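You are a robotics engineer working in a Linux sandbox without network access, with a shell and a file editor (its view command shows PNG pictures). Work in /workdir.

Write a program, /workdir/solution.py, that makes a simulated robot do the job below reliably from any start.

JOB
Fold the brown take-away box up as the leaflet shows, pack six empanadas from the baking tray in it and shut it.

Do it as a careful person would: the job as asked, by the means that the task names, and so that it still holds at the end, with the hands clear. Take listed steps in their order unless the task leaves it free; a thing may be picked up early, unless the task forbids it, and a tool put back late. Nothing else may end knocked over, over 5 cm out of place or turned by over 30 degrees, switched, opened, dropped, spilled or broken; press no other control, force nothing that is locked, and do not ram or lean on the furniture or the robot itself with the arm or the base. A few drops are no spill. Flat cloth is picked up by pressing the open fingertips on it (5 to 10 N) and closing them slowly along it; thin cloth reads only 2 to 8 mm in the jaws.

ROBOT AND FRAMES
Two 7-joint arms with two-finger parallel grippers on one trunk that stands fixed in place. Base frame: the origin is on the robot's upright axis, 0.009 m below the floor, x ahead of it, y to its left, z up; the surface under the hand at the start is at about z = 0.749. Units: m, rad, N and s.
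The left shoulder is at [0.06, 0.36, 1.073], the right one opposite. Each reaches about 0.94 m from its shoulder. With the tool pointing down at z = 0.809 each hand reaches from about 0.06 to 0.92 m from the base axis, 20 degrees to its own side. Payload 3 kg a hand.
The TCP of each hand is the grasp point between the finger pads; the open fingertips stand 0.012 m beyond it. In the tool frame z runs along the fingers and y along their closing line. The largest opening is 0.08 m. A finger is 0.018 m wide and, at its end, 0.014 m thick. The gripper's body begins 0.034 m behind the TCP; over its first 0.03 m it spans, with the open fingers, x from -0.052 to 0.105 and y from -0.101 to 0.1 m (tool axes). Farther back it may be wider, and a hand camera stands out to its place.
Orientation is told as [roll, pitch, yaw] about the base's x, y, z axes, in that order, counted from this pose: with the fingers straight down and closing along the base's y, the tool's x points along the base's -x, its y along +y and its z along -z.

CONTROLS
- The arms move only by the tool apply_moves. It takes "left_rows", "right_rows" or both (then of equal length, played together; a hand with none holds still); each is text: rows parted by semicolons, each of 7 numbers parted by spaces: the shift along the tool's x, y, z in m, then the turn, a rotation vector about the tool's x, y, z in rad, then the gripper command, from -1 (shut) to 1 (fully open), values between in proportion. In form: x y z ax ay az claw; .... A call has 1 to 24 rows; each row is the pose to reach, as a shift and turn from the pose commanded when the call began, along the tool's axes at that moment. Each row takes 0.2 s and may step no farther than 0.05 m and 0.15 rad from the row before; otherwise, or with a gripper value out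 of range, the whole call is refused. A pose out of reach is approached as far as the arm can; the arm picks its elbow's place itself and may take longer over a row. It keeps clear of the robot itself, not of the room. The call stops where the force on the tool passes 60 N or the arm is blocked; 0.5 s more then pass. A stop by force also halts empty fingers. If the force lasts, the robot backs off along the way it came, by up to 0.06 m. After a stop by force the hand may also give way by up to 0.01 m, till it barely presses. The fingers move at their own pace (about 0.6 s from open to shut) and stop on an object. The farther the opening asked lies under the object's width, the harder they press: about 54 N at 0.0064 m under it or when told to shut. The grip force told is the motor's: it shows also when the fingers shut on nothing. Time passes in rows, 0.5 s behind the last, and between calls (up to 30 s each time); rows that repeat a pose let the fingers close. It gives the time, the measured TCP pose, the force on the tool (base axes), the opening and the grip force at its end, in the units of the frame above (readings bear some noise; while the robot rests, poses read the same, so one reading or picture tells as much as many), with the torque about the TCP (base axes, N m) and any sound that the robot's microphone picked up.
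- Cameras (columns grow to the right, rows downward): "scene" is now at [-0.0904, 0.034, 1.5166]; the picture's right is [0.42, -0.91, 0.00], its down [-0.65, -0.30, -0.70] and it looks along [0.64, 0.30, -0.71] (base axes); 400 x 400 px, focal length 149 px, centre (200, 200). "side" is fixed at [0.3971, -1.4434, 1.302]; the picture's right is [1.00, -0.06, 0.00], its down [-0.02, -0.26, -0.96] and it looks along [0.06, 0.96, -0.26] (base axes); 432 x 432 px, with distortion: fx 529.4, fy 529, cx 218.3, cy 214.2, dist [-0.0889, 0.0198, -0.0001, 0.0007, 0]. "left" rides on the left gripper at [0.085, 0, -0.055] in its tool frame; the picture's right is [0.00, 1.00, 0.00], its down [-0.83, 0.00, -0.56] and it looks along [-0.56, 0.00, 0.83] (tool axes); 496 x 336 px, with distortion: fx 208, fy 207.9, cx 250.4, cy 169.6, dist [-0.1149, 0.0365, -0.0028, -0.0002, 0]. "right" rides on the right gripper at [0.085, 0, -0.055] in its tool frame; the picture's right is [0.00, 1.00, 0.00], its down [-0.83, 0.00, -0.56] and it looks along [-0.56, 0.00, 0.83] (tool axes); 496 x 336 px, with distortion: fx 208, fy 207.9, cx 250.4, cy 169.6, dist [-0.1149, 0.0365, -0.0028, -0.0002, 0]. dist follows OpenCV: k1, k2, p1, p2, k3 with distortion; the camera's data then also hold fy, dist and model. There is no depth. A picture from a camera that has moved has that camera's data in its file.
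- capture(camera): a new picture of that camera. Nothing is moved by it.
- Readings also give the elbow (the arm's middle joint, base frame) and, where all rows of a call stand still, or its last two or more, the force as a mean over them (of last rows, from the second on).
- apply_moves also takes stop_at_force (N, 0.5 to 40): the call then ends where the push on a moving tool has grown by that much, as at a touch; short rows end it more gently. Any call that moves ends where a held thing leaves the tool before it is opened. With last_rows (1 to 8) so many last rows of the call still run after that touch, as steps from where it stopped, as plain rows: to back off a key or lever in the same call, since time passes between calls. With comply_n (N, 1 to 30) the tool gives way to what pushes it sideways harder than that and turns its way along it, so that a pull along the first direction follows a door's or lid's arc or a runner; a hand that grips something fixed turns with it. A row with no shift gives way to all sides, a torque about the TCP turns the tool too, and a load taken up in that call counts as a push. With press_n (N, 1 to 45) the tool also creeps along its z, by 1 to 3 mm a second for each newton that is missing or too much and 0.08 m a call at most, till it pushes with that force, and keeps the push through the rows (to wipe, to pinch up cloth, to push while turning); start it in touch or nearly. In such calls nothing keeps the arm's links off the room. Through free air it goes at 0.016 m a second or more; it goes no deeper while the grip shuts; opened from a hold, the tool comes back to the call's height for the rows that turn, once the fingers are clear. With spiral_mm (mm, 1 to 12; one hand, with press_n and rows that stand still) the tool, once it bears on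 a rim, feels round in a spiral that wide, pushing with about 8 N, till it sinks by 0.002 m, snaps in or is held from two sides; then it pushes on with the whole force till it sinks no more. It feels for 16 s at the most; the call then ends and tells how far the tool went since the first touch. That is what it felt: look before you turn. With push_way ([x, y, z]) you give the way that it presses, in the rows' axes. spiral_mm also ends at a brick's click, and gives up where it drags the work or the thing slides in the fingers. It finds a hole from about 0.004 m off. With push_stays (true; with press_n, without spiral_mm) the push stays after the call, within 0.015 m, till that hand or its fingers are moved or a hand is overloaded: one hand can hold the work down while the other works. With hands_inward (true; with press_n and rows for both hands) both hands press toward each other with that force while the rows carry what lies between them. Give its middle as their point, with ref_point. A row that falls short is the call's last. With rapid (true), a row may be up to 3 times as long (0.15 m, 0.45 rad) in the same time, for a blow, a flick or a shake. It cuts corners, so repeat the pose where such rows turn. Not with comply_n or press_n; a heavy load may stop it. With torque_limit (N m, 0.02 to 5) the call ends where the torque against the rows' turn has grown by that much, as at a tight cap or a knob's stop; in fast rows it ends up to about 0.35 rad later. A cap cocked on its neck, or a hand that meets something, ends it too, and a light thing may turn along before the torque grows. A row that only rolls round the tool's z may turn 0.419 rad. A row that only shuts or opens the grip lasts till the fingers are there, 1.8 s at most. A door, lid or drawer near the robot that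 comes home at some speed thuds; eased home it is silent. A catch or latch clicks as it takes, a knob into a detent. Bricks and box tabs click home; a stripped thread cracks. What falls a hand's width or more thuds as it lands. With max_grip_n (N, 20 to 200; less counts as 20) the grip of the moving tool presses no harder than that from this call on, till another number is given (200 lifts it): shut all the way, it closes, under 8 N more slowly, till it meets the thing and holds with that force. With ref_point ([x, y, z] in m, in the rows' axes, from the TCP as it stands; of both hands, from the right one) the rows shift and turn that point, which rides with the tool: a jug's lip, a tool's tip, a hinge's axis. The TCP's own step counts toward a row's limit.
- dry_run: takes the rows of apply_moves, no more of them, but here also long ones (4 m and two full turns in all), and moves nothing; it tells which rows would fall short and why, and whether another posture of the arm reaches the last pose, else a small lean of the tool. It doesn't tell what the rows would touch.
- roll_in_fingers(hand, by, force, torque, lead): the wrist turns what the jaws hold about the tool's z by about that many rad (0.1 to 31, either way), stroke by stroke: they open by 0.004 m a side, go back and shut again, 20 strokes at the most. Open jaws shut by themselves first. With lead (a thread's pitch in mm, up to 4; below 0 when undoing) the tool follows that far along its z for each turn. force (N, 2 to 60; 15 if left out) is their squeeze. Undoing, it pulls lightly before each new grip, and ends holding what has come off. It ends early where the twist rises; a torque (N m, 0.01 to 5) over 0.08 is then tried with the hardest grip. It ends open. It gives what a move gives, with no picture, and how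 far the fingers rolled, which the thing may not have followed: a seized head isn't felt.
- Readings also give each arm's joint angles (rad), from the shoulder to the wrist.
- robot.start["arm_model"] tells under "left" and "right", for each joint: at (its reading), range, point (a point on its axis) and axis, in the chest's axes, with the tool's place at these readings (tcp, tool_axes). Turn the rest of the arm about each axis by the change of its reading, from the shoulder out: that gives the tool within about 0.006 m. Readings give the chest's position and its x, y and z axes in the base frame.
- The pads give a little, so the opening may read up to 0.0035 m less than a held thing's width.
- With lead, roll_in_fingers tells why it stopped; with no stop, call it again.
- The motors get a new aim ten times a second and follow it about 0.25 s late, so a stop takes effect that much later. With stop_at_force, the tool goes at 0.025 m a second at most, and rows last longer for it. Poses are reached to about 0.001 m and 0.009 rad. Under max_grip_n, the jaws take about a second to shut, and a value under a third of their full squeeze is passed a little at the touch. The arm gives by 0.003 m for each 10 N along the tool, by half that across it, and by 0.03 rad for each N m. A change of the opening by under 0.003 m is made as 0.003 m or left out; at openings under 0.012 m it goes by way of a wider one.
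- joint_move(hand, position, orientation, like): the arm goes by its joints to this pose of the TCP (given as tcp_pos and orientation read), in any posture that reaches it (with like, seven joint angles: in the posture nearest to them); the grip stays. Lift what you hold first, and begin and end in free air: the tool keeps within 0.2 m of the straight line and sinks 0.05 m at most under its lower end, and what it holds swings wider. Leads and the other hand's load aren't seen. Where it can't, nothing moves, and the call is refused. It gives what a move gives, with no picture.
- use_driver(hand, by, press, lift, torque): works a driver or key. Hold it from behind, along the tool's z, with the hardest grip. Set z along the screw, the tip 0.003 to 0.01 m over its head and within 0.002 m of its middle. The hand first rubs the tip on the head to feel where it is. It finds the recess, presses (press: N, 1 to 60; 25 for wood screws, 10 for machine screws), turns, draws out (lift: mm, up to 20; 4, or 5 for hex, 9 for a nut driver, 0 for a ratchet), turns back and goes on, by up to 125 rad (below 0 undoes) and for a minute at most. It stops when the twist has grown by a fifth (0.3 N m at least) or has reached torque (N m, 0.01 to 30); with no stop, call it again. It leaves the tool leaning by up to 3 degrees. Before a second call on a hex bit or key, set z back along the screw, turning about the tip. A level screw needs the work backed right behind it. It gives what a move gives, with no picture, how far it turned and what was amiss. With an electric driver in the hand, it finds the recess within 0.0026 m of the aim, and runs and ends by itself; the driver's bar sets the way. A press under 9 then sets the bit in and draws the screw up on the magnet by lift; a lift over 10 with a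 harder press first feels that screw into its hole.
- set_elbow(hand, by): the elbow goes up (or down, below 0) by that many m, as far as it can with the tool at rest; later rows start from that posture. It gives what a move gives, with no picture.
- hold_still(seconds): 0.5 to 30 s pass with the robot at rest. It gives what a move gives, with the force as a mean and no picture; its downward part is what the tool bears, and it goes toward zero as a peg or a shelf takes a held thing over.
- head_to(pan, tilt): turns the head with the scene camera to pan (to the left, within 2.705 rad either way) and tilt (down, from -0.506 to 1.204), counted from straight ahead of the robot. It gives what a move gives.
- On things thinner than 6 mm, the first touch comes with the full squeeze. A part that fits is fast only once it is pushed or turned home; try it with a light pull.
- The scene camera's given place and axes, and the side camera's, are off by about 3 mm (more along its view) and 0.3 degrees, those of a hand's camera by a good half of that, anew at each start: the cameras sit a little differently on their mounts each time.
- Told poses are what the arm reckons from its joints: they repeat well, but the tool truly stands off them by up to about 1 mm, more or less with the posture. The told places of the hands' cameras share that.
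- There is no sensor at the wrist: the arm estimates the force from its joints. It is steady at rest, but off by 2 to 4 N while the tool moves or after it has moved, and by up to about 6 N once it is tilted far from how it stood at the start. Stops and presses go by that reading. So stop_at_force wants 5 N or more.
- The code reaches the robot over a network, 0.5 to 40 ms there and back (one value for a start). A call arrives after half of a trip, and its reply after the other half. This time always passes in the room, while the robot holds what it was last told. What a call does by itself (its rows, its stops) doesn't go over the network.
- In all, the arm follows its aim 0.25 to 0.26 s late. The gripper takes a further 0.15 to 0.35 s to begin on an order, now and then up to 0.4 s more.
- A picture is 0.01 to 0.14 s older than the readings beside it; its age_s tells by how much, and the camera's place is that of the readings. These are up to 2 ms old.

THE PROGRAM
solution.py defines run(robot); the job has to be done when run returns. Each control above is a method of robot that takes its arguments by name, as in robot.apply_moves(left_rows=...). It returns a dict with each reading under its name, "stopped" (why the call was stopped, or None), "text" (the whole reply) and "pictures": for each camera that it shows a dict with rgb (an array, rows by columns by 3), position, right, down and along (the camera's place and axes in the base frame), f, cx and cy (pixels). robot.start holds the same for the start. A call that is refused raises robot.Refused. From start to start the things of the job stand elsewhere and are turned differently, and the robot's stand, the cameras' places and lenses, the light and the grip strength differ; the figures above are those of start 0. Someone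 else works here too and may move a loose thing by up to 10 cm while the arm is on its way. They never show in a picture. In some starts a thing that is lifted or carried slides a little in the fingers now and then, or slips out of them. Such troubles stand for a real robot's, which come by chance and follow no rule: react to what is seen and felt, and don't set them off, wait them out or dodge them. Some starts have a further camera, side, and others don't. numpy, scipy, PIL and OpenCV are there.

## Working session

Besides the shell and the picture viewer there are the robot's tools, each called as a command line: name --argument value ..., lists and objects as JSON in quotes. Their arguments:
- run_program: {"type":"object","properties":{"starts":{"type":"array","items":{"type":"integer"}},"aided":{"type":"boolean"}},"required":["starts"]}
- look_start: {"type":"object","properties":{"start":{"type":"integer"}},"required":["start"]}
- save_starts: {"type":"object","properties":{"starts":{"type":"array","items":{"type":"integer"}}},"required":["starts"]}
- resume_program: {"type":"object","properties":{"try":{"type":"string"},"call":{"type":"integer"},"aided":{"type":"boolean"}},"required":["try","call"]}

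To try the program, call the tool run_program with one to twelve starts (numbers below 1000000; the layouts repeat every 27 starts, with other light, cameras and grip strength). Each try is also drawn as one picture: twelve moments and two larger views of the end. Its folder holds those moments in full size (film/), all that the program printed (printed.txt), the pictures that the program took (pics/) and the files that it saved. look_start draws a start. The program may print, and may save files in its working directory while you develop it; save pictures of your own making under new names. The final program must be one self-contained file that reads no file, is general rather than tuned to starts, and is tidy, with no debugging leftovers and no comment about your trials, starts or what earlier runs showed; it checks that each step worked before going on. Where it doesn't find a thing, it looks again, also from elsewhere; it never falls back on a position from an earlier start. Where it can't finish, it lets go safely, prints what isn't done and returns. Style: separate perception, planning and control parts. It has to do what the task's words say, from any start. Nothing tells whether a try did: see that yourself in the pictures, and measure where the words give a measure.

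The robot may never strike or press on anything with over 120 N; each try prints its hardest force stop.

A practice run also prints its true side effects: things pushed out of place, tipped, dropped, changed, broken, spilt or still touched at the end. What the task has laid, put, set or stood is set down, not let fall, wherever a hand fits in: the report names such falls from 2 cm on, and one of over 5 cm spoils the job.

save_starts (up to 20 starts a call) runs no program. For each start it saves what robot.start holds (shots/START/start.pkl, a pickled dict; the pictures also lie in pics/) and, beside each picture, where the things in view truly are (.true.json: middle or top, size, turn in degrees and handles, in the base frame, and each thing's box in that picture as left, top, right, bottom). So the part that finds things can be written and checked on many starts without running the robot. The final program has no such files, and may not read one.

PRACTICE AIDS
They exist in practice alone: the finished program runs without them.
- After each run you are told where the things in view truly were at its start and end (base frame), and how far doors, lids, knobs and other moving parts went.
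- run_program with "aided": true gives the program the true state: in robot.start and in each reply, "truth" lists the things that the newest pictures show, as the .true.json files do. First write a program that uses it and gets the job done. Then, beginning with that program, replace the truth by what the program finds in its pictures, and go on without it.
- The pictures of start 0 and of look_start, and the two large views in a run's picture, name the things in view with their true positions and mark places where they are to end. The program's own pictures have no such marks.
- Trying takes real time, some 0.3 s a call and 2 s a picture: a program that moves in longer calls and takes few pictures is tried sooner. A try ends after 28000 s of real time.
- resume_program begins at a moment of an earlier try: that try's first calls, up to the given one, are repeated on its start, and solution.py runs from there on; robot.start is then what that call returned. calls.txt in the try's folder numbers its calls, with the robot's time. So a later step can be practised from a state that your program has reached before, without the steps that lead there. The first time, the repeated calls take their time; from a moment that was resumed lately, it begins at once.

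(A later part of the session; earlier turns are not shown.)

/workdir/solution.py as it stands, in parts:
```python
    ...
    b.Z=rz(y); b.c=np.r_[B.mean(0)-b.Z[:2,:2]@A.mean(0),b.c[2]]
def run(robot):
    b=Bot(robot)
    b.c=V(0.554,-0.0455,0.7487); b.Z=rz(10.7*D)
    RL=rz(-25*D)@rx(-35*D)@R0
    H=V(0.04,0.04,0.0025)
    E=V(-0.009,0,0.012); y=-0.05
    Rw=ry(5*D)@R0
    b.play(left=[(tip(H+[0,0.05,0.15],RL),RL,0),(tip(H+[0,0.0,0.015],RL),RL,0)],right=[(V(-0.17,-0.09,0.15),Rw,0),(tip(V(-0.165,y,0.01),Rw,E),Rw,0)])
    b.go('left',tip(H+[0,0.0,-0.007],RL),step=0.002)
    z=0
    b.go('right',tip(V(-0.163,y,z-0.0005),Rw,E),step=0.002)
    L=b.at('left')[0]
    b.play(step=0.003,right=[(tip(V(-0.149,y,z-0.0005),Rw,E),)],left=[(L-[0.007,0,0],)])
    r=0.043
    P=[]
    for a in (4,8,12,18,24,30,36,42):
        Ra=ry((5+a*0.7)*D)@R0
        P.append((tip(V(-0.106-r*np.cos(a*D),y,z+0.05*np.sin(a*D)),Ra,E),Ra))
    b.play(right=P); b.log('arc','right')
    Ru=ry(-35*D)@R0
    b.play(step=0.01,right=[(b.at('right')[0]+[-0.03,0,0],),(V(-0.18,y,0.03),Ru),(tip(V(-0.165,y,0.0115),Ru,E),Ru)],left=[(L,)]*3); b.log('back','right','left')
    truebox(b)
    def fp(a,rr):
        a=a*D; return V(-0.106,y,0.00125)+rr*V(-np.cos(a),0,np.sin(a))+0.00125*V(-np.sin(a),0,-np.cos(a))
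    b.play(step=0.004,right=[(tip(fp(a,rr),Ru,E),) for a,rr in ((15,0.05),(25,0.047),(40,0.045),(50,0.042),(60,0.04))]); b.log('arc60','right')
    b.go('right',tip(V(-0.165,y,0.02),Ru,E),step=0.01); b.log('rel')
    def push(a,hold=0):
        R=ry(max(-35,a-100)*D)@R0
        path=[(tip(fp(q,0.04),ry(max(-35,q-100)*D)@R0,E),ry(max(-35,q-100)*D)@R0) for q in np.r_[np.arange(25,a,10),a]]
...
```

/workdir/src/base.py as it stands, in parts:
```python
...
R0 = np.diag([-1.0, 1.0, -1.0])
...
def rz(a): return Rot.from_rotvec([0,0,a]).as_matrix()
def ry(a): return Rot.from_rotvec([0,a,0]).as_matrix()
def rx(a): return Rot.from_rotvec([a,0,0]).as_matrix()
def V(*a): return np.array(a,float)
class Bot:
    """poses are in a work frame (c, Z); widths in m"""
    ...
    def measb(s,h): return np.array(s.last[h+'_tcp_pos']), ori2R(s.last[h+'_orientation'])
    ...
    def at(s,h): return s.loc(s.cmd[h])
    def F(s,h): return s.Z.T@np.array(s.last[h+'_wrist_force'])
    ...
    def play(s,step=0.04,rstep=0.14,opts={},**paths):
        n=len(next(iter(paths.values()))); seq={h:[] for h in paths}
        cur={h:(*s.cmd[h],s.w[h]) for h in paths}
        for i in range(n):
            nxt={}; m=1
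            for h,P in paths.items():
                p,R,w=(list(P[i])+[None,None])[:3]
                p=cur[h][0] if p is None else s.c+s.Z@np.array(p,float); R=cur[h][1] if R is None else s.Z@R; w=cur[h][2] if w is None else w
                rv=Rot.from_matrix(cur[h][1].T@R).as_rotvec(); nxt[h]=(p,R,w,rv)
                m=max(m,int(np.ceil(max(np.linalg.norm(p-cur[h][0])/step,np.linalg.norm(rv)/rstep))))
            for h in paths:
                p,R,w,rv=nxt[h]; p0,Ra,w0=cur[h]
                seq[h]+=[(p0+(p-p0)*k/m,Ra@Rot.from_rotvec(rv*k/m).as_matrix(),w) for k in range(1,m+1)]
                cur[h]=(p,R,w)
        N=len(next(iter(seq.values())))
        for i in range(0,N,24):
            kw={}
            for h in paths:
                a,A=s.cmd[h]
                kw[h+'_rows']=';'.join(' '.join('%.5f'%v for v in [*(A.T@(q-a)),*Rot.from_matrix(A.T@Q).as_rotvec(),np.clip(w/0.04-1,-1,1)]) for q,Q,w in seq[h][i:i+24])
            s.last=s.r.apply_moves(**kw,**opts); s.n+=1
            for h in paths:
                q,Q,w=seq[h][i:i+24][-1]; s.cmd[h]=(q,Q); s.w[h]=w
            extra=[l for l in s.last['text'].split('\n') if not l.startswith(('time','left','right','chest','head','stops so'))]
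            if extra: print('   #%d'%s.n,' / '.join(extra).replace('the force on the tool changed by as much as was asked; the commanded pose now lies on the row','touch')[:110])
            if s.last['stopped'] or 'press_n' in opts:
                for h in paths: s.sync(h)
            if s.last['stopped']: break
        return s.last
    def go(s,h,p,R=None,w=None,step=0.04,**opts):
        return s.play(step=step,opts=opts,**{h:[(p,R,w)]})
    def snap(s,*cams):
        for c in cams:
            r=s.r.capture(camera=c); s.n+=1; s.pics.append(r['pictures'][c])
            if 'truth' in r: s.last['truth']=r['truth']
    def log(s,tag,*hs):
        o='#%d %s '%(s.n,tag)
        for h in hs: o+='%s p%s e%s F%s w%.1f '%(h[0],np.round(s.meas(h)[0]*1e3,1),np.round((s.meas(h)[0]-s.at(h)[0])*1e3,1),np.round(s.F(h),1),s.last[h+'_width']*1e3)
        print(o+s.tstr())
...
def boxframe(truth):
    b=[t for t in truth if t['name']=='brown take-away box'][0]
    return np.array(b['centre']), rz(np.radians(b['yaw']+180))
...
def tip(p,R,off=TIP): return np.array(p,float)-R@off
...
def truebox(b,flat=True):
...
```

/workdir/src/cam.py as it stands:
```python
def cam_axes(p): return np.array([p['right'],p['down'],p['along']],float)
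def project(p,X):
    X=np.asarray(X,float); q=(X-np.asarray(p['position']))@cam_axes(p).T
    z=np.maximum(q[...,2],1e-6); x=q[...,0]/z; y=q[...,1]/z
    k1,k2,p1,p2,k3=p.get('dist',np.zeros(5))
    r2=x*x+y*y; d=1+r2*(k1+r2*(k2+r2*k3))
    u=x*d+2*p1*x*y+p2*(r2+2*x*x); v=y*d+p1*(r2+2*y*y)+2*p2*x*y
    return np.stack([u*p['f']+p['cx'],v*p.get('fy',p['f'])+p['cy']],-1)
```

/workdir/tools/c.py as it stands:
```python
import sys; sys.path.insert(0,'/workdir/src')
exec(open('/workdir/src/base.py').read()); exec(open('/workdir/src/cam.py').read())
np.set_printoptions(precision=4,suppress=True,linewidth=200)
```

```bash
cd /workdir; sed -i "s/'stops so'))\]/'stops so','hardest'))]/" src/base.py; python3 - <<'E'
s=open('solution.py').read()
s=open('src/base.py').read()+s[s.index('def run(robot)'):]
s=s.replace("RL=rz(-25*D)@rx(-35*D)@R0","RL=ry(15*D)@R0").replace("H=V(0.04,0.04,0.0025)","H=V(0.06,0.03,0.0025)").replace("-35","-20").replace("y=-0.05","y=-0.04").replace("q-100","q-115").replace("a*0.7","a*0.6")
s=s.replace("left=[(L,)]*3); b.log('back','right','left')","left=[(L,)]*3); b.log('back','right','left')")
open('solution.py','w').write(s)
E
```

```text
(no output)
```

run_program --starts '[13]' --aided true

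```text
start 13: the program ran to its end; ended at 134 s after 29 calls; force stops 2, the hardest at 255 N; side effects: none; picture: runs/011_start13/film.png
truly, at the start (base frame, m): brown take-away box middle [0.554, -0.045, 0.75], turned -169.0 degrees; empanada middle [0.682, 0.27, 0.764], turned 123.0 degrees; brown take-away box inside top [0.554, -0.047, 0.751], turned -169.0 degrees; empanada middle [0.628, 0.495, 0.764], turned 129.0 degrees; empanada middle [0.558, 0.446, 0.764], turned 122.0 degrees; empanada middle [0.752, 0.319, 0.764], turned 128.0 degrees; empanada middle [0.62, 0.358, 0.764], turned 127.0 degrees; empanada middle [0.69, 0.407, 0.764], turned 120.0 degrees; brown take-away box front wall middle [0.529, 0.084, 0.75], turned to -0.0 degrees (shut 90.0, open 0.0); brown take-away box right side middle [0.424, -0.07, 0.75], turned to 0.0 degrees (shut 90.0, open 0.0); brown take-away box right front ear middle [0.399, 0.06, 0.75], turned to -0.0 degrees (shut 90.0, open 0.0); brown take-away box wall top middle [0.524, 0.113, 0.75], turned to -0.0 degrees (shut 90.0, open 0.0); brown take-away box inner wall middle [0.518, 0.141, 0.75], turned to -0.0 degrees (shut 90.0, open 0.0); brown take-away box left side middle [0.684, -0.021, 0.75], turned to 0.0 degrees (shut 90.0, open 0.0); brown take-away box back wall middle [0.578, -0.175, 0.75], turned to -0.0 degrees (shut 90.0, open 0.0); brown take-away box left front ear middle [0.659, 0.109, 0.75], turned to -0.0 degrees (shut 90.0, open 0.0)
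truly, at the end (base frame, m): brown take-away box middle [0.561, -0.047, 0.75], turned -168.0 degrees; empanada middle [0.682, 0.27, 0.764], turned 123.0 degrees; brown take-away box inside top [0.561, -0.048, 0.751], turned -168.0 degrees; empanada middle [0.628, 0.495, 0.764], turned 129.0 degrees; empanada middle [0.558, 0.446, 0.764], turned 122.0 degrees; empanada middle [0.752, 0.319, 0.764], turned 128.0 degrees; empanada middle [0.62, 0.358, 0.764], turned 127.0 degrees; empanada middle [0.69, 0.407, 0.764], turned 120.0 degrees; brown take-away box right side middle [0.431, -0.074, 0.752], turned to 4.0 degrees (shut 90.0, open 0.0); brown take-away box left side middle [0.691, -0.02, 0.75], turned to 0.1 degrees (shut 90.0, open 0.0); brown take-away box right back ear middle [0.457, -0.202, 0.752], turned to 0.0 degrees (shut 90.0, open 0.0); brown take-away box front wall middle [0.534, 0.082, 0.75], turned to 0.0 degrees (shut 90.0, open 0.0); brown take-away box left front ear middle [0.664, 0.109, 0.75], turned to 0.0 degrees (shut 90.0, open 0.0); brown take-away box wall top middle [0.528, 0.111, 0.75], turned to -0.0 degrees (shut 90.0, open 0.0); brown take-away box inner wall middle [0.523, 0.139, 0.75], turned to -0.0 degrees (shut 90.0, open 0.0); brown take-away box back wall middle [0.587, -0.176, 0.75], turned to -0.0 degrees (shut 90.0, open 0.0)
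truly, parts that move: brown take-away box front wall turns from 90 (shut) to 0 (open) degrees: -0 at the start, -0 to -0 on the way, 0 at the end; brown take-away box right side turns from 90 (shut) to 0 (open) degrees: 0 at the start, 0 to 19.9 on the way, 4 at the end; brown take-away box right front ear turns from 90 (shut) to 0 (open) degrees: -0 at the start, -0 to -0 on the way, -0 at the end; brown take-away box wall top turns from 90 (shut) to 0 (open) degrees: -0 at the start, -0 to -0 on the way, -0 at the end; brown take-away box inner wall turns from 90 (shut) to 0 (open) degrees: -0 at the start, -0 to -0 on the way, -0 at the end; brown take-away box left side turns from 90 (shut) to 0 (open) degrees: 0 at the start, 0 to 0.1 on the way, 0.1 at the end; brown take-away box back wall turns from 90 (shut) to 0 (open) degrees: -0 at the start, -0 to -0 on the way, -0 at the end; brown take-away box left front ear turns from 90 (shut) to 0 (open) degrees: -0 at the start, -0 to -0 on the way, 0 at the end
#5 arc r p[-154.1  -41.5   32.7] e[-14.4  -1.5 -15.7] F[-10.8  -3.9  -2.6] w0.0 box[5 0 1] y-168 t0 RS=20
#6 back r p[-187.2  -40.2   14.9] e[-9.7 -0.2 -4.8] F[-15.8   6.1  46.1] w0.0 l p[64.  27.9 16.3] e[ 0.9 -2.1  9.2] F[-2.2 -0.3 14.3] w0.0 box[ 6 -3  1] y-168 t0 RS=5
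   #7 stopped in row 4 (right hand): the force on the tool passed its limit at 255 N (the readings are from after th
#7 arc60 r p[-188.8  -35.4   15.5] e[0. 0. 0.] F[1.5 3.3 0.8] w9.9 box[0 0 1] y-168 t0
   #8 stopped in row 1 (right hand): the force on the tool passed its limit at 154 N (the readings are from after th
#8 rel 
#9 push60 r p[-139.6  -39.8   43.4] e[ 0.   0.2 -0.1] F[-1.3  0.4 -0.5] w0.0 
#10 rel 
#11 push60 r p[-139.5  -39.7   43.1] e[ 0.2  0.3 -0.4] F[-2.   1.1 -0.2] w0.0 
#12 rel 
#13 push90 r p[-119.7  -39.5   49. ] e[ 0.2  0.5 -0.4] F[-1.2  0.6 -0.3] w0.0 
#14 rel 
#15 push90 r p[-119.5  -40.1   49.3] e[ 0.4 -0.1 -0.1] F[-1.9  0.9  0.1] w0.0 
#16 rel 
#17 push110 r p[-103.8  -39.6   49.9] e[-0.3  0.4 -0.5] F[ 0.7  0.7 -0.2] w0.0 
#18 rel 
#19 push125 r p[-95.8 -39.9  49. ] e[-5.   0.1  0.9] F[ 0.9  0.3 -0.9] w0.0 
#20 rel RS=4
#21 push125 r p[-96.1 -40.4  48.6] e[-5.3 -0.4  0.5] F[ 0.3  0.  -0.9] w0.0 
#22 rel box[1 0 1] y-168 t0
#25 later
```

```bash
cd /workdir; python3 - <<'E'
s=open('src/base.py').read()
a=s.index("            extra=[l for l"); e=s.index("            if s.last['stopped'] or")
s=s[:a]+"""            std=('time','chest','head','stops so','hardest')+tuple(h+k for h in ('left','right') for k in ('_tcp','_ori','_wrist_force:','_moment','_width','_grip','_joint','_elbow',' joints allow'))
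            extra=[l for l in s.last['text'].split('\\n') if not l.startswith(std)]
            if extra: print('   #%d'%s.n,' / '.join(extra).replace('the force on the tool changed by as much as was asked; the commanded pose now lies on the row','touch')[:260])
            for h in paths:
                e=np.linalg.norm(s.measb(h)[0]-s.cmd[h][0])
                if not s.last['stopped'] and 'press_n' not in opts and e>0.004+np.linalg.norm(s.F(h))*0.0007:
                    s.log('SHORT',h); raise SystemExit
"""+s[e:]
open('src/base.py','w').write(s)
E
cat src/base.py > solution.py; cat >> solution.py <<'E'
def run(robot):
    b=Bot(robot)
    b.c=V(0.554,-0.0455,0.7487); b.Z=rz(10.7*D)
    y=-0.0; Rb=rz(-90*D)@R0   # tool y = +x
    b.go('left',b.at('left')[0]+[0,0.1,0.05])
    def pose(phi,w,ua,press):
        R=ry(phi)@Rb
        return (V(ua,y,0.0025-press)-R@V(0,w/2+0.007,0.012),R,w)
    ua=-0.163+0.072+0.007
    b.play(right=[pose(-1.5*D,0.072,ua,-0.05),pose(-1.5*D,0.072,ua,-0.008)]); b.log('over','right')
    b.play(step=0.002,right=[pose(-1.5*D,0.072,ua,0.010)]); b.log('press','right'); print(b.Z.T@b.last['right_moment'])
    p,R,w=pose(-1.5*D,0.072,ua,0.010)
    b.play(right=[(p,R,0.060)]*3); b.log('close','right'); b.snap('right'); print(b.last['right_grip_force'],b.Z.T@b.last['right_moment'])
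    ua-=0.006
    for a,w in ((3,0.060),(8,0.056),(15,0.056),(22,0.052),(30,0.048)):
        b.play(right=[pose(a*D,w,ua,0.010)],rstep=0.06); b.log('tilt%d'%a,'right'); print(b.last['right_grip_force'],b.Z.T@b.last['right_moment'])
    b.snap('right','side')
    b.play(right=[(None,None,0.08)]); b.log('open','right')
E
```

```text
(no output)
```

run_program --starts '[13]' --aided true

```text
start 13: the program ran to its end; ended at 16 s after 13 calls; force stops 0; side effects: order box is still touched; picture: runs/012_start13/film.png
truly, at the start (base frame, m): brown take-away box middle [0.554, -0.045, 0.75], turned -169.0 degrees; empanada middle [0.682, 0.27, 0.764], turned 123.0 degrees; brown take-away box inside top [0.554, -0.047, 0.751], turned -169.0 degrees; empanada middle [0.628, 0.495, 0.764], turned 129.0 degrees; empanada middle [0.558, 0.446, 0.764], turned 122.0 degrees; empanada middle [0.752, 0.319, 0.764], turned 128.0 degrees; empanada middle [0.62, 0.358, 0.764], turned 127.0 degrees; empanada middle [0.69, 0.407, 0.764], turned 120.0 degrees; brown take-away box front wall middle [0.529, 0.084, 0.75], turned to -0.0 degrees (shut 90.0, open 0.0); brown take-away box right side middle [0.424, -0.07, 0.75], turned to 0.0 degrees (shut 90.0, open 0.0); brown take-away box right front ear middle [0.399, 0.06, 0.75], turned to -0.0 degrees (shut 90.0, open 0.0); brown take-away box wall top middle [0.524, 0.113, 0.75], turned to -0.0 degrees (shut 90.0, open 0.0); brown take-away box inner wall middle [0.518, 0.141, 0.75], turned to -0.0 degrees (shut 90.0, open 0.0); brown take-away box left side middle [0.684, -0.021, 0.75], turned to 0.0 degrees (shut 90.0, open 0.0); brown take-away box back wall middle [0.578, -0.175,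 0.75], turned to -0.0 degrees (shut 90.0, open 0.0); brown take-away box left front ear middle [0.659, 0.109, 0.75], turned to -0.0 degrees (shut 90.0, open 0.0)
truly, at the end (base frame, m): brown take-away box middle [0.579, -0.04, 0.75], turned -170.0 degrees; empanada middle [0.682, 0.27, 0.764], turned 123.0 degrees; brown take-away box inside top [0.579, -0.041, 0.751], turned -170.0 degrees; empanada middle [0.628, 0.495, 0.764], turned 129.0 degrees; empanada middle [0.558, 0.446, 0.764], turned 122.0 degrees; empanada middle [0.752, 0.319, 0.764], turned 128.0 degrees; empanada middle [0.62, 0.358, 0.764], turned 127.0 degrees; empanada middle [0.69, 0.407, 0.764], turned 120.0 degrees; brown take-away box right side middle [0.448, -0.062, 0.75], turned to 0.7 degrees (shut 90.0, open 0.0); brown take-away box right back ear middle [0.47, -0.191, 0.75], turned to 0.1 degrees (shut 90.0, open 0.0); brown take-away box right front ear middle [0.426, 0.068, 0.75], turned to 0.2 degrees (shut 90.0, open 0.0); brown take-away box back wall middle [0.601, -0.17, 0.75], turned to 0.0 degrees (shut 90.0, open 0.0); brown take-away box front wall middle [0.557, 0.09, 0.75], turned to 0.0 degrees (shut 90.0, open 0.0); brown take-away box wall top middle [0.552, 0.119, 0.75], turned to 0.0 degrees (shut 90.0, open 0.0); brown take-away box inner wall middle [0.547, 0.147, 0.75], turned to -0.0 degrees (shut 90.0, open 0.0); brown take-away box right lid wing middle [0.501, -0.32, 0.75], turned to 0.0 degrees (shut 90.0, open 0.0)
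truly, parts that move: brown take-away box front wall turns from 90 (shut) to 0 (open) degrees: -0 at the start, -0 to 0.1 on the way, 0 at the end; brown take-away box right side turns from 90 (shut) to 0 (open) degrees: 0 at the start, 0 to 3.8 on the way, 0.7 at the end; brown take-away box right front ear turns from 90 (shut) to 0 (open) degrees: -0 at the start, -0 to 0.2 on the way, 0.2 at the end; brown take-away box wall top turns from 90 (shut) to 0 (open) degrees: -0 at the start, -0 to -0 on the way, 0 at the end; brown take-away box inner wall turns from 90 (shut) to 0 (open) degrees: -0 at the start, -0 to -0 on the way, -0 at the end; brown take-away box left side turns from 90 (shut) to 0 (open) degrees: 0 at the start, 0 to 0.1 on the way, 0.1 at the end; brown take-away box back wall turns from 90 (shut) to 0 (open) degrees: -0 at the start, -0 to -0 on the way, 0 at the end; brown take-away box left front ear turns from 90 (shut) to 0 (open) degrees: -0 at the start, -0 to -0 on the way, -0 at the end
#2 over r p[-127.4   -0.9   21.6] e[-0.1 -0.9  0.2] F[ 1.  -0.2 -0.3] w72.0 box[0 0 1] y-169 t0
#3 press r p[-126.7   -0.6   13.4] e[ 0.6 -0.6 10. ] F[-5.  -4.9 26.2] w72.0 
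[-0.0956  0.1402  0.19  ]
   #4 left_mean force: [1.5, -31.64, -12.45] / right_mean force: [-2.78, -4.4, 24.65]
#4 close r p[-125.4    0.2   13.5] e[ 1.9  0.2 10.1] F[-3.  -3.5 23.9] w62.1 box[2 0 1] y-170 t0
11.0 [-0.1342  0.2594  0.11  ]
#6 tilt3 r p[-124.5    0.1   15.1] e[1.8 0.1 8.7] F[-4.4 -0.9 18.3] w61.8 RS=4
10.6 [-0.1021 -0.5404 -0.17  ]
#7 tilt8 r p[-121.6    0.5   17.8] e[1.4 0.5 8.5] F[-7.   0.8 18.8] w55.0 box[9 0 1] y-170 t0 RS=1
0.1 [-0.2134 -0.5907 -0.07  ]
#8 tilt15 r p[-119.1    0.6   21.6] e[1.6 0.6 8.5] F[-4.7 -0.1 17.3] w55.0 box[10  0  1] y-170 t0
0.1 [-0.4654 -0.6855  0.12  ]
#9 tilt22 r p[-114.6    0.9   25.3] e[1.5 0.9 9.3] F[-5.6 -1.3 21.4] w50.9 box[9 0 1] y-170 t0
0.1 [-0.3114 -0.4093 -0.07  ]
#10 tilt30 r p[-109.2    0.8   28.7] e[ 1.7  0.8 10.3] F[-7.5 -0.4 23.6] w46.1 
0.1 [-0.3459 -0.4842 -0.02  ]
   #13 left_mean force: [0.49, -30.7, -11.36] / right_mean force: [-2.29, -0.62, 5.44]
#13 SHORT r p[-107.6    2.3   36.2] e[ 3.2  2.3 17.8] F[-3.7  0.1 10.6] w78.7 box[26  1  1] y-170 t0
```

```bash
cd /workdir; sed -i "s/'_joint','_elbow',/'_joint','_elbow','_mean',/" src/base.py; cat src/base.py > solution.py; cat >> solution.py <<'E'
def run(robot):
    b=Bot(robot)
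    b.c=V(0.554,-0.0455,0.7487); b.Z=rz(10.7*D)
    RL=rz(-25*D)@rx(-24*D)@R0
    H=V(0.03,0.07,0.0025)
    E=V(-0.009,0,0.012); y=-0.05
    Rw=ry(5*D)@R0
    b.play(left=[(tip(H+[0,0.0,0.15],RL),RL,0),(tip(H+[0,0.0,0.012],RL),RL,0)],right=[(V(-0.17,-0.09,0.15),Rw,0),(tip(V(-0.165,y,0.01),Rw,E),Rw,0)])
    b.go('left',tip(H+[0,0.0,-0.008],RL),step=0.002)
    z=0
    b.go('right',tip(V(-0.163,y,z-0.0005),Rw,E),step=0.002)
    L=b.at('left')[0]
    b.play(step=0.003,right=[(tip(V(-0.149,y,z-0.0005),Rw,E),)],left=[(L-[0.007,0,0],)])
    r=0.043
    P=[]
    for a in (4,8,12,18,24,30):
        Ra=ry((5+a*0.7)*D)@R0
        P.append((tip(V(-0.106-r*np.cos(a*D),y,z+0.05*np.sin(a*D)),Ra,E),Ra))
    b.play(right=P); b.log('arc','right')
    b.play(step=0.01,right=[(b.at('right')[0]+[-0.03,0,0],),(V(-0.18,y,0.03),R0),(V(-0.18,y,0.013),R0)],left=[(L,)]*3); b.log('back','right','left')
    truebox(b)
    Ru=ry(-15*D)@R0
    def fp(a,rr):
        a=a*D; return V(-0.106,y,0.00125)+rr*V(-np.cos(a),0,np.sin(a))+0.00125*V(-np.sin(a),0,-np.cos(a))
    b.play(step=0.005,right=[(tip(fp(a,0.049)-[0,0,0.004],R0,E),) for a in (7,15,25,35,45,55,65)]); b.log('arc65','right')
    b.go('right',tip(V(-0.165,y,0.02),Ru,E),Ru,step=0.01); b.log('rel')
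    def push(a,hold=0):
        truebox(b)
        path=[(tip(fp(q,0.042),ry(max(-15,q-110)*D)@R0,E),ry(max(-15,q-110)*D)@R0) for q in np.r_[np.arange(25,a,10),a]]
        b.play(right=path,step=0.01); b.log('push%d'%a,'right')
        if hold: robot.hold_still(seconds=hold)
        b.play(right=path[::-1],step=0.01); b.log('rel')
    push(70); push(70,20); push(90); push(90,20); push(110); push(125); push(125,10)
    b.snap('right','side')
    robot.hold_still(seconds=30); b.snap('right'); b.log('later')
E
```

```text
(no output)
```

run_program --starts '[13]' --aided true

```text
start 13: the program ran to its end; ended at 135 s after 29 calls; force stops 0; side effects: order box is still touched; picture: runs/013_start13/film.png
truly, at the start (base frame, m): brown take-away box middle [0.554, -0.045, 0.75], turned -169.0 degrees; empanada middle [0.682, 0.27, 0.764], turned 123.0 degrees; brown take-away box inside top [0.554, -0.047, 0.751], turned -169.0 degrees; empanada middle [0.628, 0.495, 0.764], turned 129.0 degrees; empanada middle [0.558, 0.446, 0.764], turned 122.0 degrees; empanada middle [0.752, 0.319, 0.764], turned 128.0 degrees; empanada middle [0.62, 0.358, 0.764], turned 127.0 degrees; empanada middle [0.69, 0.407, 0.764], turned 120.0 degrees; brown take-away box front wall middle [0.529, 0.084, 0.75], turned to -0.0 degrees (shut 90.0, open 0.0); brown take-away box right side middle [0.424, -0.07, 0.75], turned to 0.0 degrees (shut 90.0, open 0.0); brown take-away box right front ear middle [0.399, 0.06, 0.75], turned to -0.0 degrees (shut 90.0, open 0.0); brown take-away box wall top middle [0.524, 0.113, 0.75], turned to -0.0 degrees (shut 90.0, open 0.0); brown take-away box inner wall middle [0.518, 0.141, 0.75], turned to -0.0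 degrees (shut 90.0, open 0.0); brown take-away box left side middle [0.684, -0.021, 0.75], turned to 0.0 degrees (shut 90.0, open 0.0); brown take-away box back wall middle [0.578, -0.175, 0.75], turned to -0.0 degrees (shut 90.0, open 0.0); brown take-away box left front ear middle [0.659, 0.109, 0.75], turned to -0.0 degrees (shut 90.0, open 0.0)
truly, at the end (base frame, m): brown take-away box middle [0.568, -0.045, 0.75], turned -165.0 degrees; empanada middle [0.682, 0.27, 0.764], turned 123.0 degrees; brown take-away box inside top [0.568, -0.046, 0.751], turned -165.0 degrees; empanada middle [0.628, 0.495, 0.764], turned 129.0 degrees; empanada middle [0.558, 0.446, 0.764], turned 122.0 degrees; empanada middle [0.752, 0.319, 0.764], turned 128.0 degrees; empanada middle [0.62, 0.358, 0.764], turned 127.0 degrees; empanada middle [0.69, 0.407, 0.764], turned 120.0 degrees; brown take-away box right side middle [0.458, -0.075, 0.775], turned to 72.6 degrees (shut 90.0, open 0.0); brown take-away box front wall middle [0.533, 0.083, 0.75], turned to 0.0 degrees (shut 90.0, open 0.0); brown take-away box right back ear middle [0.493, -0.201, 0.775], turned to 0.0 degrees (shut 90.0, open 0.0); brown take-away box wall top middle [0.525, 0.111, 0.75], turned to -0.0 degrees (shut 90.0, open 0.0); brown take-away box left front ear middle [0.661, 0.118, 0.75], turned to 0.0 degrees (shut 90.0, open 0.0); brown take-away box inner wall middle [0.518, 0.138, 0.75], turned to -0.0 degrees (shut 90.0, open 0.0); brown take-away box left side middle [0.696, -0.01, 0.75], turned to 0.0 degrees (shut 90.0, open 0.0); brown take-away box right front ear middle [0.423, 0.053, 0.775], turned to 0.1 degrees (shut 90.0, open 0.0)
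truly, parts that move: brown take-away box front wall turns from 90 (shut) to 0 (open) degrees: -0 at the start, -0 to -0 on the way, 0 at the end; brown take-away box right side turns from 90 (shut) to 0 (open) degrees: 0 at the start, 0 to 123.9 on the way, 72.6 at the end; brown take-away box right front ear turns from 90 (shut) to 0 (open) degrees: -0 at the start, -0 to 0.1 on the way, 0.1 at the end; brown take-away box wall top turns from 90 (shut) to 0 (open) degrees: -0 at the start, -0 to -0 on the way, -0 at the end; brown take-away box inner wall turns from 90 (shut) to 0 (open) degrees: -0 at the start, -0 to -0 on the way, -0 at the end; brown take-away box left side turns from 90 (shut) to 0 (open) degrees: 0 at the start, 0 to 0 on the way, 0 at the end; brown take-away box back wall turns from 90 (shut) to 0 (open) degrees: -0 at the start, -0 to -0 on the way, 0 at the end; brown take-away box left front ear turns from 90 (shut) to 0 (open) degrees: -0 at the start, -0 to -0 on the way, 0 at the end
#5 arc r p[-145.5  -50.1   40.3] e[ 0.5 -0.1  0.6] F[ 0.4 -0.6 -3. ] w0.0 box[3 0 1] y-168 t0 RS=4
#6 back r p[-179.9  -50.1   13.5] e[ 0.1 -0.1  0.5] F[-0.3  1.2 -0.3] w0.0 l p[32.6 75.2 16.5] e[ 0.6  0.8 11. ] F[-2.7  3.9 26.8] w0.0 
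#7 arc65 r p[-139.6  -51.3   53.4] e[-2.8 -1.3  0.3] F[-7.  -3.9  0.7] w0.0 box[6 0 1] y-167 t0 RS=54
#8 rel RS=24
#9 push70 r p[-134.1  -50.1   50.3] e[-0.7 -0.1  0.7] F[-5.5  0.8  0.8] w0.0 box[4 0 1] y-166 t0 RS=65
#10 rel RS=30
#11 push70 r p[-134.7  -49.6   48.9] e[-1.4  0.4 -0.7] F[-3.7  1.3 -0.8] w0.0 box[ 1 -1  1] y-165 t0 RS=67
#12 rel RS=38
#13 push90 r p[-119.4  -49.8   52.8] e[-0.3  0.2  0.3] F[-4.4  1.5  0.4] w0.0 box[0 0 1] y-165 t0 RS=90
#14 rel RS=44
#15 push90 r p[-120.1  -50.6   52.3] e[-1.1 -0.6 -0.2] F[-3.6  0.5 -0.6] w0.0 RS=89
#16 rel RS=52
#17 push110 r p[-102.1  -50.1   53.3] e[-0.3 -0.1  0.2] F[-3.1  0.7 -1. ] w0.0 RS=110
#18 rel RS=57
#19 push125 r p[-89.3 -49.8  51.1] e[-0.8  0.2  0.8] F[-1.8 -0.4  0. ] w0.0 RS=124
#20 rel RS=64
#21 push125 r p[-88.8 -49.4  51.4] e[-0.3  0.6  1.1] F[-1.6  1.1  0.4] w0.0 RS=124
#22 rel RS=73
#25 later box[ 0 -1  1] y-165 t0
```

```bash
cd /workdir
cat src/base.py > solution.py; cat >> solution.py <<'E'
def run(robot):
    b=Bot(robot)
    b.c=V(0.554,-0.0455,0.7487); b.Z=rz(10.7*D)
    E=V(-0.009,0,0.012); y=-0.06
    def fp(a,rr):
        a=a*D; return V(-0.106,y,0.00125)+rr*V(-np.cos(a),0,np.sin(a))+0.00125*V(-np.sin(a),0,-np.cos(a))
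    def push(a,hold=0):
        truebox(b)
        RR=lambda q: ry(np.clip(q-110,-15,10)*D)@R0
        path=[(tip(fp(q,0.040),RR(q),E),RR(q)) for q in np.r_[np.arange(55,a,10),a]]
        b.play(right=path,step=0.01); b.log('push%d hold %d'%(a,hold),'right')
        if hold: robot.hold_still(seconds=hold)
        b.play(right=path[::-1],step=0.01); b.log('rel')
    push(125); push(125); push(125,30); push(140); push(140); push(140,3); push(140,10); push(155);push(155,5); push(170)
    b.snap('right','side')
E
```

```text
(no output)
```

resume_program --try "runs/013_start13" --call 22 --aided true

```text
start 13: the program ran to its end; ended at 196 s after 26 calls; force stops 0; side effects: order box is still touched; picture: runs/014_start13/film.png
truly, at the start (base frame, m): brown take-away box middle [0.554, -0.045, 0.75], turned -169.0 degrees; empanada middle [0.682, 0.27, 0.764], turned 123.0 degrees; brown take-away box inside top [0.554, -0.047, 0.751], turned -169.0 degrees; empanada middle [0.628, 0.495, 0.764], turned 129.0 degrees; empanada middle [0.558, 0.446, 0.764], turned 122.0 degrees; empanada middle [0.752, 0.319, 0.764], turned 128.0 degrees; empanada middle [0.62, 0.358, 0.764], turned 127.0 degrees; empanada middle [0.69, 0.407, 0.764], turned 120.0 degrees; brown take-away box front wall middle [0.529, 0.084, 0.75], turned to -0.0 degrees (shut 90.0, open 0.0); brown take-away box right side middle [0.424, -0.07, 0.75], turned to 0.0 degrees (shut 90.0, open 0.0); brown take-away box right front ear middle [0.399, 0.06, 0.75], turned to -0.0 degrees (shut 90.0, open 0.0); brown take-away box wall top middle [0.524, 0.113, 0.75], turned to -0.0 degrees (shut 90.0, open 0.0); brown take-away box inner wall middle [0.518, 0.141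, 0.75], turned to -0.0 degrees (shut 90.0, open 0.0); brown take-away box left side middle [0.684, -0.021, 0.75], turned to 0.0 degrees (shut 90.0, open 0.0); brown take-away box back wall middle [0.578, -0.175, 0.75], turned to -0.0 degrees (shut 90.0, open 0.0); brown take-away box left front ear middle [0.659, 0.109, 0.75], turned to -0.0 degrees (shut 90.0, open 0.0)
truly, at the end (base frame, m): brown take-away box middle [0.57, -0.044, 0.75], turned -164.0 degrees; empanada middle [0.682, 0.27, 0.764], turned 123.0 degrees; brown take-away box inside top [0.57, -0.045, 0.751], turned -164.0 degrees; empanada middle [0.628, 0.495, 0.764], turned 129.0 degrees; empanada middle [0.558, 0.446, 0.764], turned 122.0 degrees; empanada middle [0.752, 0.319, 0.764], turned 128.0 degrees; empanada middle [0.62, 0.358, 0.764], turned 127.0 degrees; empanada middle [0.69, 0.407, 0.764], turned 120.0 degrees; brown take-away box front wall middle [0.533, 0.083, 0.75], turned to 0.0 degrees (shut 90.0, open 0.0); brown take-away box right side middle [0.469, -0.073, 0.776], turned to 92.5 degrees (shut 90.0, open 0.0); brown take-away box right back ear middle [0.488, -0.199, 0.777], turned to -34.5 degrees (shut 90.0, open 0.0); brown take-away box wall top middle [0.525, 0.111, 0.75], turned to -0.0 degrees (shut 90.0, open 0.0); brown take-away box inner wall middle [0.517, 0.138, 0.75], turned to -0.0 degrees (shut 90.0, open 0.0); brown take-away box left front ear middle [0.66, 0.12, 0.75], turned to 0.0 degrees (shut 90.0, open 0.0); brown take-away box left side middle [0.697, -0.007, 0.75], turned to 0.0 degrees (shut 90.0, open 0.0); brown take-away box right front ear middle [0.417, 0.043, 0.777], turned to -36.1 degrees (shut 90.0, open 0.0)
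truly, parts that move: brown take-away box front wall turns from 90 (shut) to 0 (open) degrees: -0 at the start, -0 to -0 on the way, 0 at the end; brown take-away box right side turns from 90 (shut) to 0 (open) degrees: 0 at the start, 0 to 161.4 on the way, 92.5 at the end; brown take-away box right front ear turns from 90 (shut) to 0 (open) degrees: -0 at the start, -75.4 to 0.1 on the way, -36.1 at the end; brown take-away box wall top turns from 90 (shut) to 0 (open) degrees: -0 at the start, -0 to -0 on the way, -0 at the end; brown take-away box inner wall turns from 90 (shut) to 0 (open) degrees: -0 at the start, -0 to -0 on the way, -0 at the end; brown take-away box left side turns from 90 (shut) to 0 (open) degrees: 0 at the start, 0 to 0 on the way, 0 at the end; brown take-away box back wall turns from 90 (shut) to 0 (open) degrees: -0 at the start, -0 to 0.1 on the way, 0 at the end; brown take-away box left front ear turns from 90 (shut) to 0 (open) degrees: -0 at the start, -0 to -0 on the way, 0 at the end
#1 push125 hold 0 r p[-91.4 -59.2  49. ] e[-0.5  0.8  0.9] F[-2.3  1.2  1.1] w0.0 box[0 0 1] y-165 t0 RS=124
#2 rel RS=66
#3 push125 hold 0 r p[-91.1 -59.3  49.2] e[-0.2  0.7  1.1] F[-2.2  0.7  2. ] w0.0 RS=124
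#4 rel RS=68
#5 push125 hold 30 r p[-90.9 -59.   49. ] e[-0.   1.   0.9] F[-2.8 -0.7 -0.3] w0.0 RS=124
#6 rel RS=74
#7 push140 hold 0 r p[-82.9 -59.   43. ] e[0.1 1.  1.7] F[-3.7 -0.6  4.7] w0.0 RS=138 RBE=-4
#8 rel RS=77 RBE=-1 RFE=-1
#9 push140 hold 0 r p[-83.2 -58.8  42.4] e[-0.2  1.2  1.1] F[-3.6  0.5  4.5] w0.0 RS=139 RBE=-5
#10 rel RS=78 RBE=-1
#11 push140 hold 3 r p[-82.8 -59.2  42.6] e[0.2 0.8 1.3] F[-4.6 -0.6  5.1] w0.0 RS=139 RBE=-5
#12 rel RS=82 RBE=-1
#13 push140 hold 10 r p[-82.5 -59.2  42.8] e[0.5 0.8 1.5] F[-3.8  0.3  4.2] w0.0 RS=139 RBE=-5
#14 rel RS=83 RBE=-1
#15 push155 hold 0 r p[-78.5 -58.6  37.2] e[-1.4  1.4  4.5] F[-10.8  -0.7  13.7] w0.0 box[1 0 1] y-164 t0 RS=147 RBE=-22
#16 rel RS=85 RBE=-10 RFE=-10
#17 push155 hold 5 r p[-78.5 -59.   36.4] e[-1.5  1.   3.7] F[-10.4  -3.   10. ] w0.0 box[0 0 1] y-164 t0 RS=149 RBE=-28
#18 rel RS=90 RBE=-23 RFE=-23
#19 push170 hold 0 r p[-73.9 -59.7  28.5] e[-0.3  0.3  5.7] F[-9.4 -0.5 16.8] w0.0 box[1 0 1] y-164 t0 RBE=-72 RS=161 RFE=-75
#20 rel RS=92 RBE=-34 RFE=-36
```

```bash
cd /workdir
cat > tools/lay.py <<'E'
exec(open('/workdir/tools/c.py').read())
import json
s=0.004
xs=np.arange(1.25,-0.05,-s); ys=np.arange(1.0,-0.95,-s)
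Y,X=np.meshgrid(ys,xs)
ims=[]
px=lambda x,y:(int((ys[0]-y)/s),int((xs[0]-x)/s))
for k in range(27):
    d=pickle.load(open(f'/workdir/shots/{k}/start.pkl','rb'))
    T=json.load(open(f'/workdir/shots/{k}/pics/000_scene.true.json'))['things']
    c,Z=boxframe(T)
    W=np.stack([X,Y,0*X+c[2]],-1)
    p=d['pictures']['side']
    uv=project(p,W).astype(np.float32)-0.5
    im=cv2.remap(p['rgb'],uv[...,0],uv[...,1],cv2.INTER_LINEAR)[:,:,::-1].copy()
    p=d['pictures']['scene']
    uv=project(p,W).astype(np.float32)-0.5
    im=cv2.remap(p['rgb'],uv[...,0],uv[...,1],cv2.INTER_LINEAR)[:,:,::-1].copy()
    for y,col in ((0.36,(0,0,255)),(-0.36,(0,255,0))):
        cv2.circle(im,px(0.06,y),int(0.79/s),col,1); cv2.circle(im,px(0.06,y),4,col,-1)
    o=np.array([[.158,.16],[.1,.16],[.1,.215],[-.1,.215],[-.1,.16],[-.158,.16],[-.158,-.16],[-.146,-.34],[-.085,-.405],[.085,-.405],[.146,-.34],[.158,-.16]])@Z[:2,:2].T+c[:2]
    cv2.polylines(im,[np.array([px(*q) for q in o])],True,(255,0,255),1)
    for t in T:
        if t['name']=='empanada': cv2.circle(im,px(*t['centre'][:2]),3,(0,255,255),-1)
    cv2.putText(im,str(k),(5,20),0,0.7,(0,0,255),2)
    ims.append(im)
ims.append(ims[0]*0)
cv2.imwrite('/workdir/v/a.png',np.vstack([np.hstack(ims[r*4:r*4+4]) for r in range(4)]))
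cv2.imwrite('/workdir/v/b.png',np.vstack([np.hstack(ims[r*4:r*4+4]) for r in range(4,7)]))
E
python3 tools/lay.py
```

```text
(no output)
```

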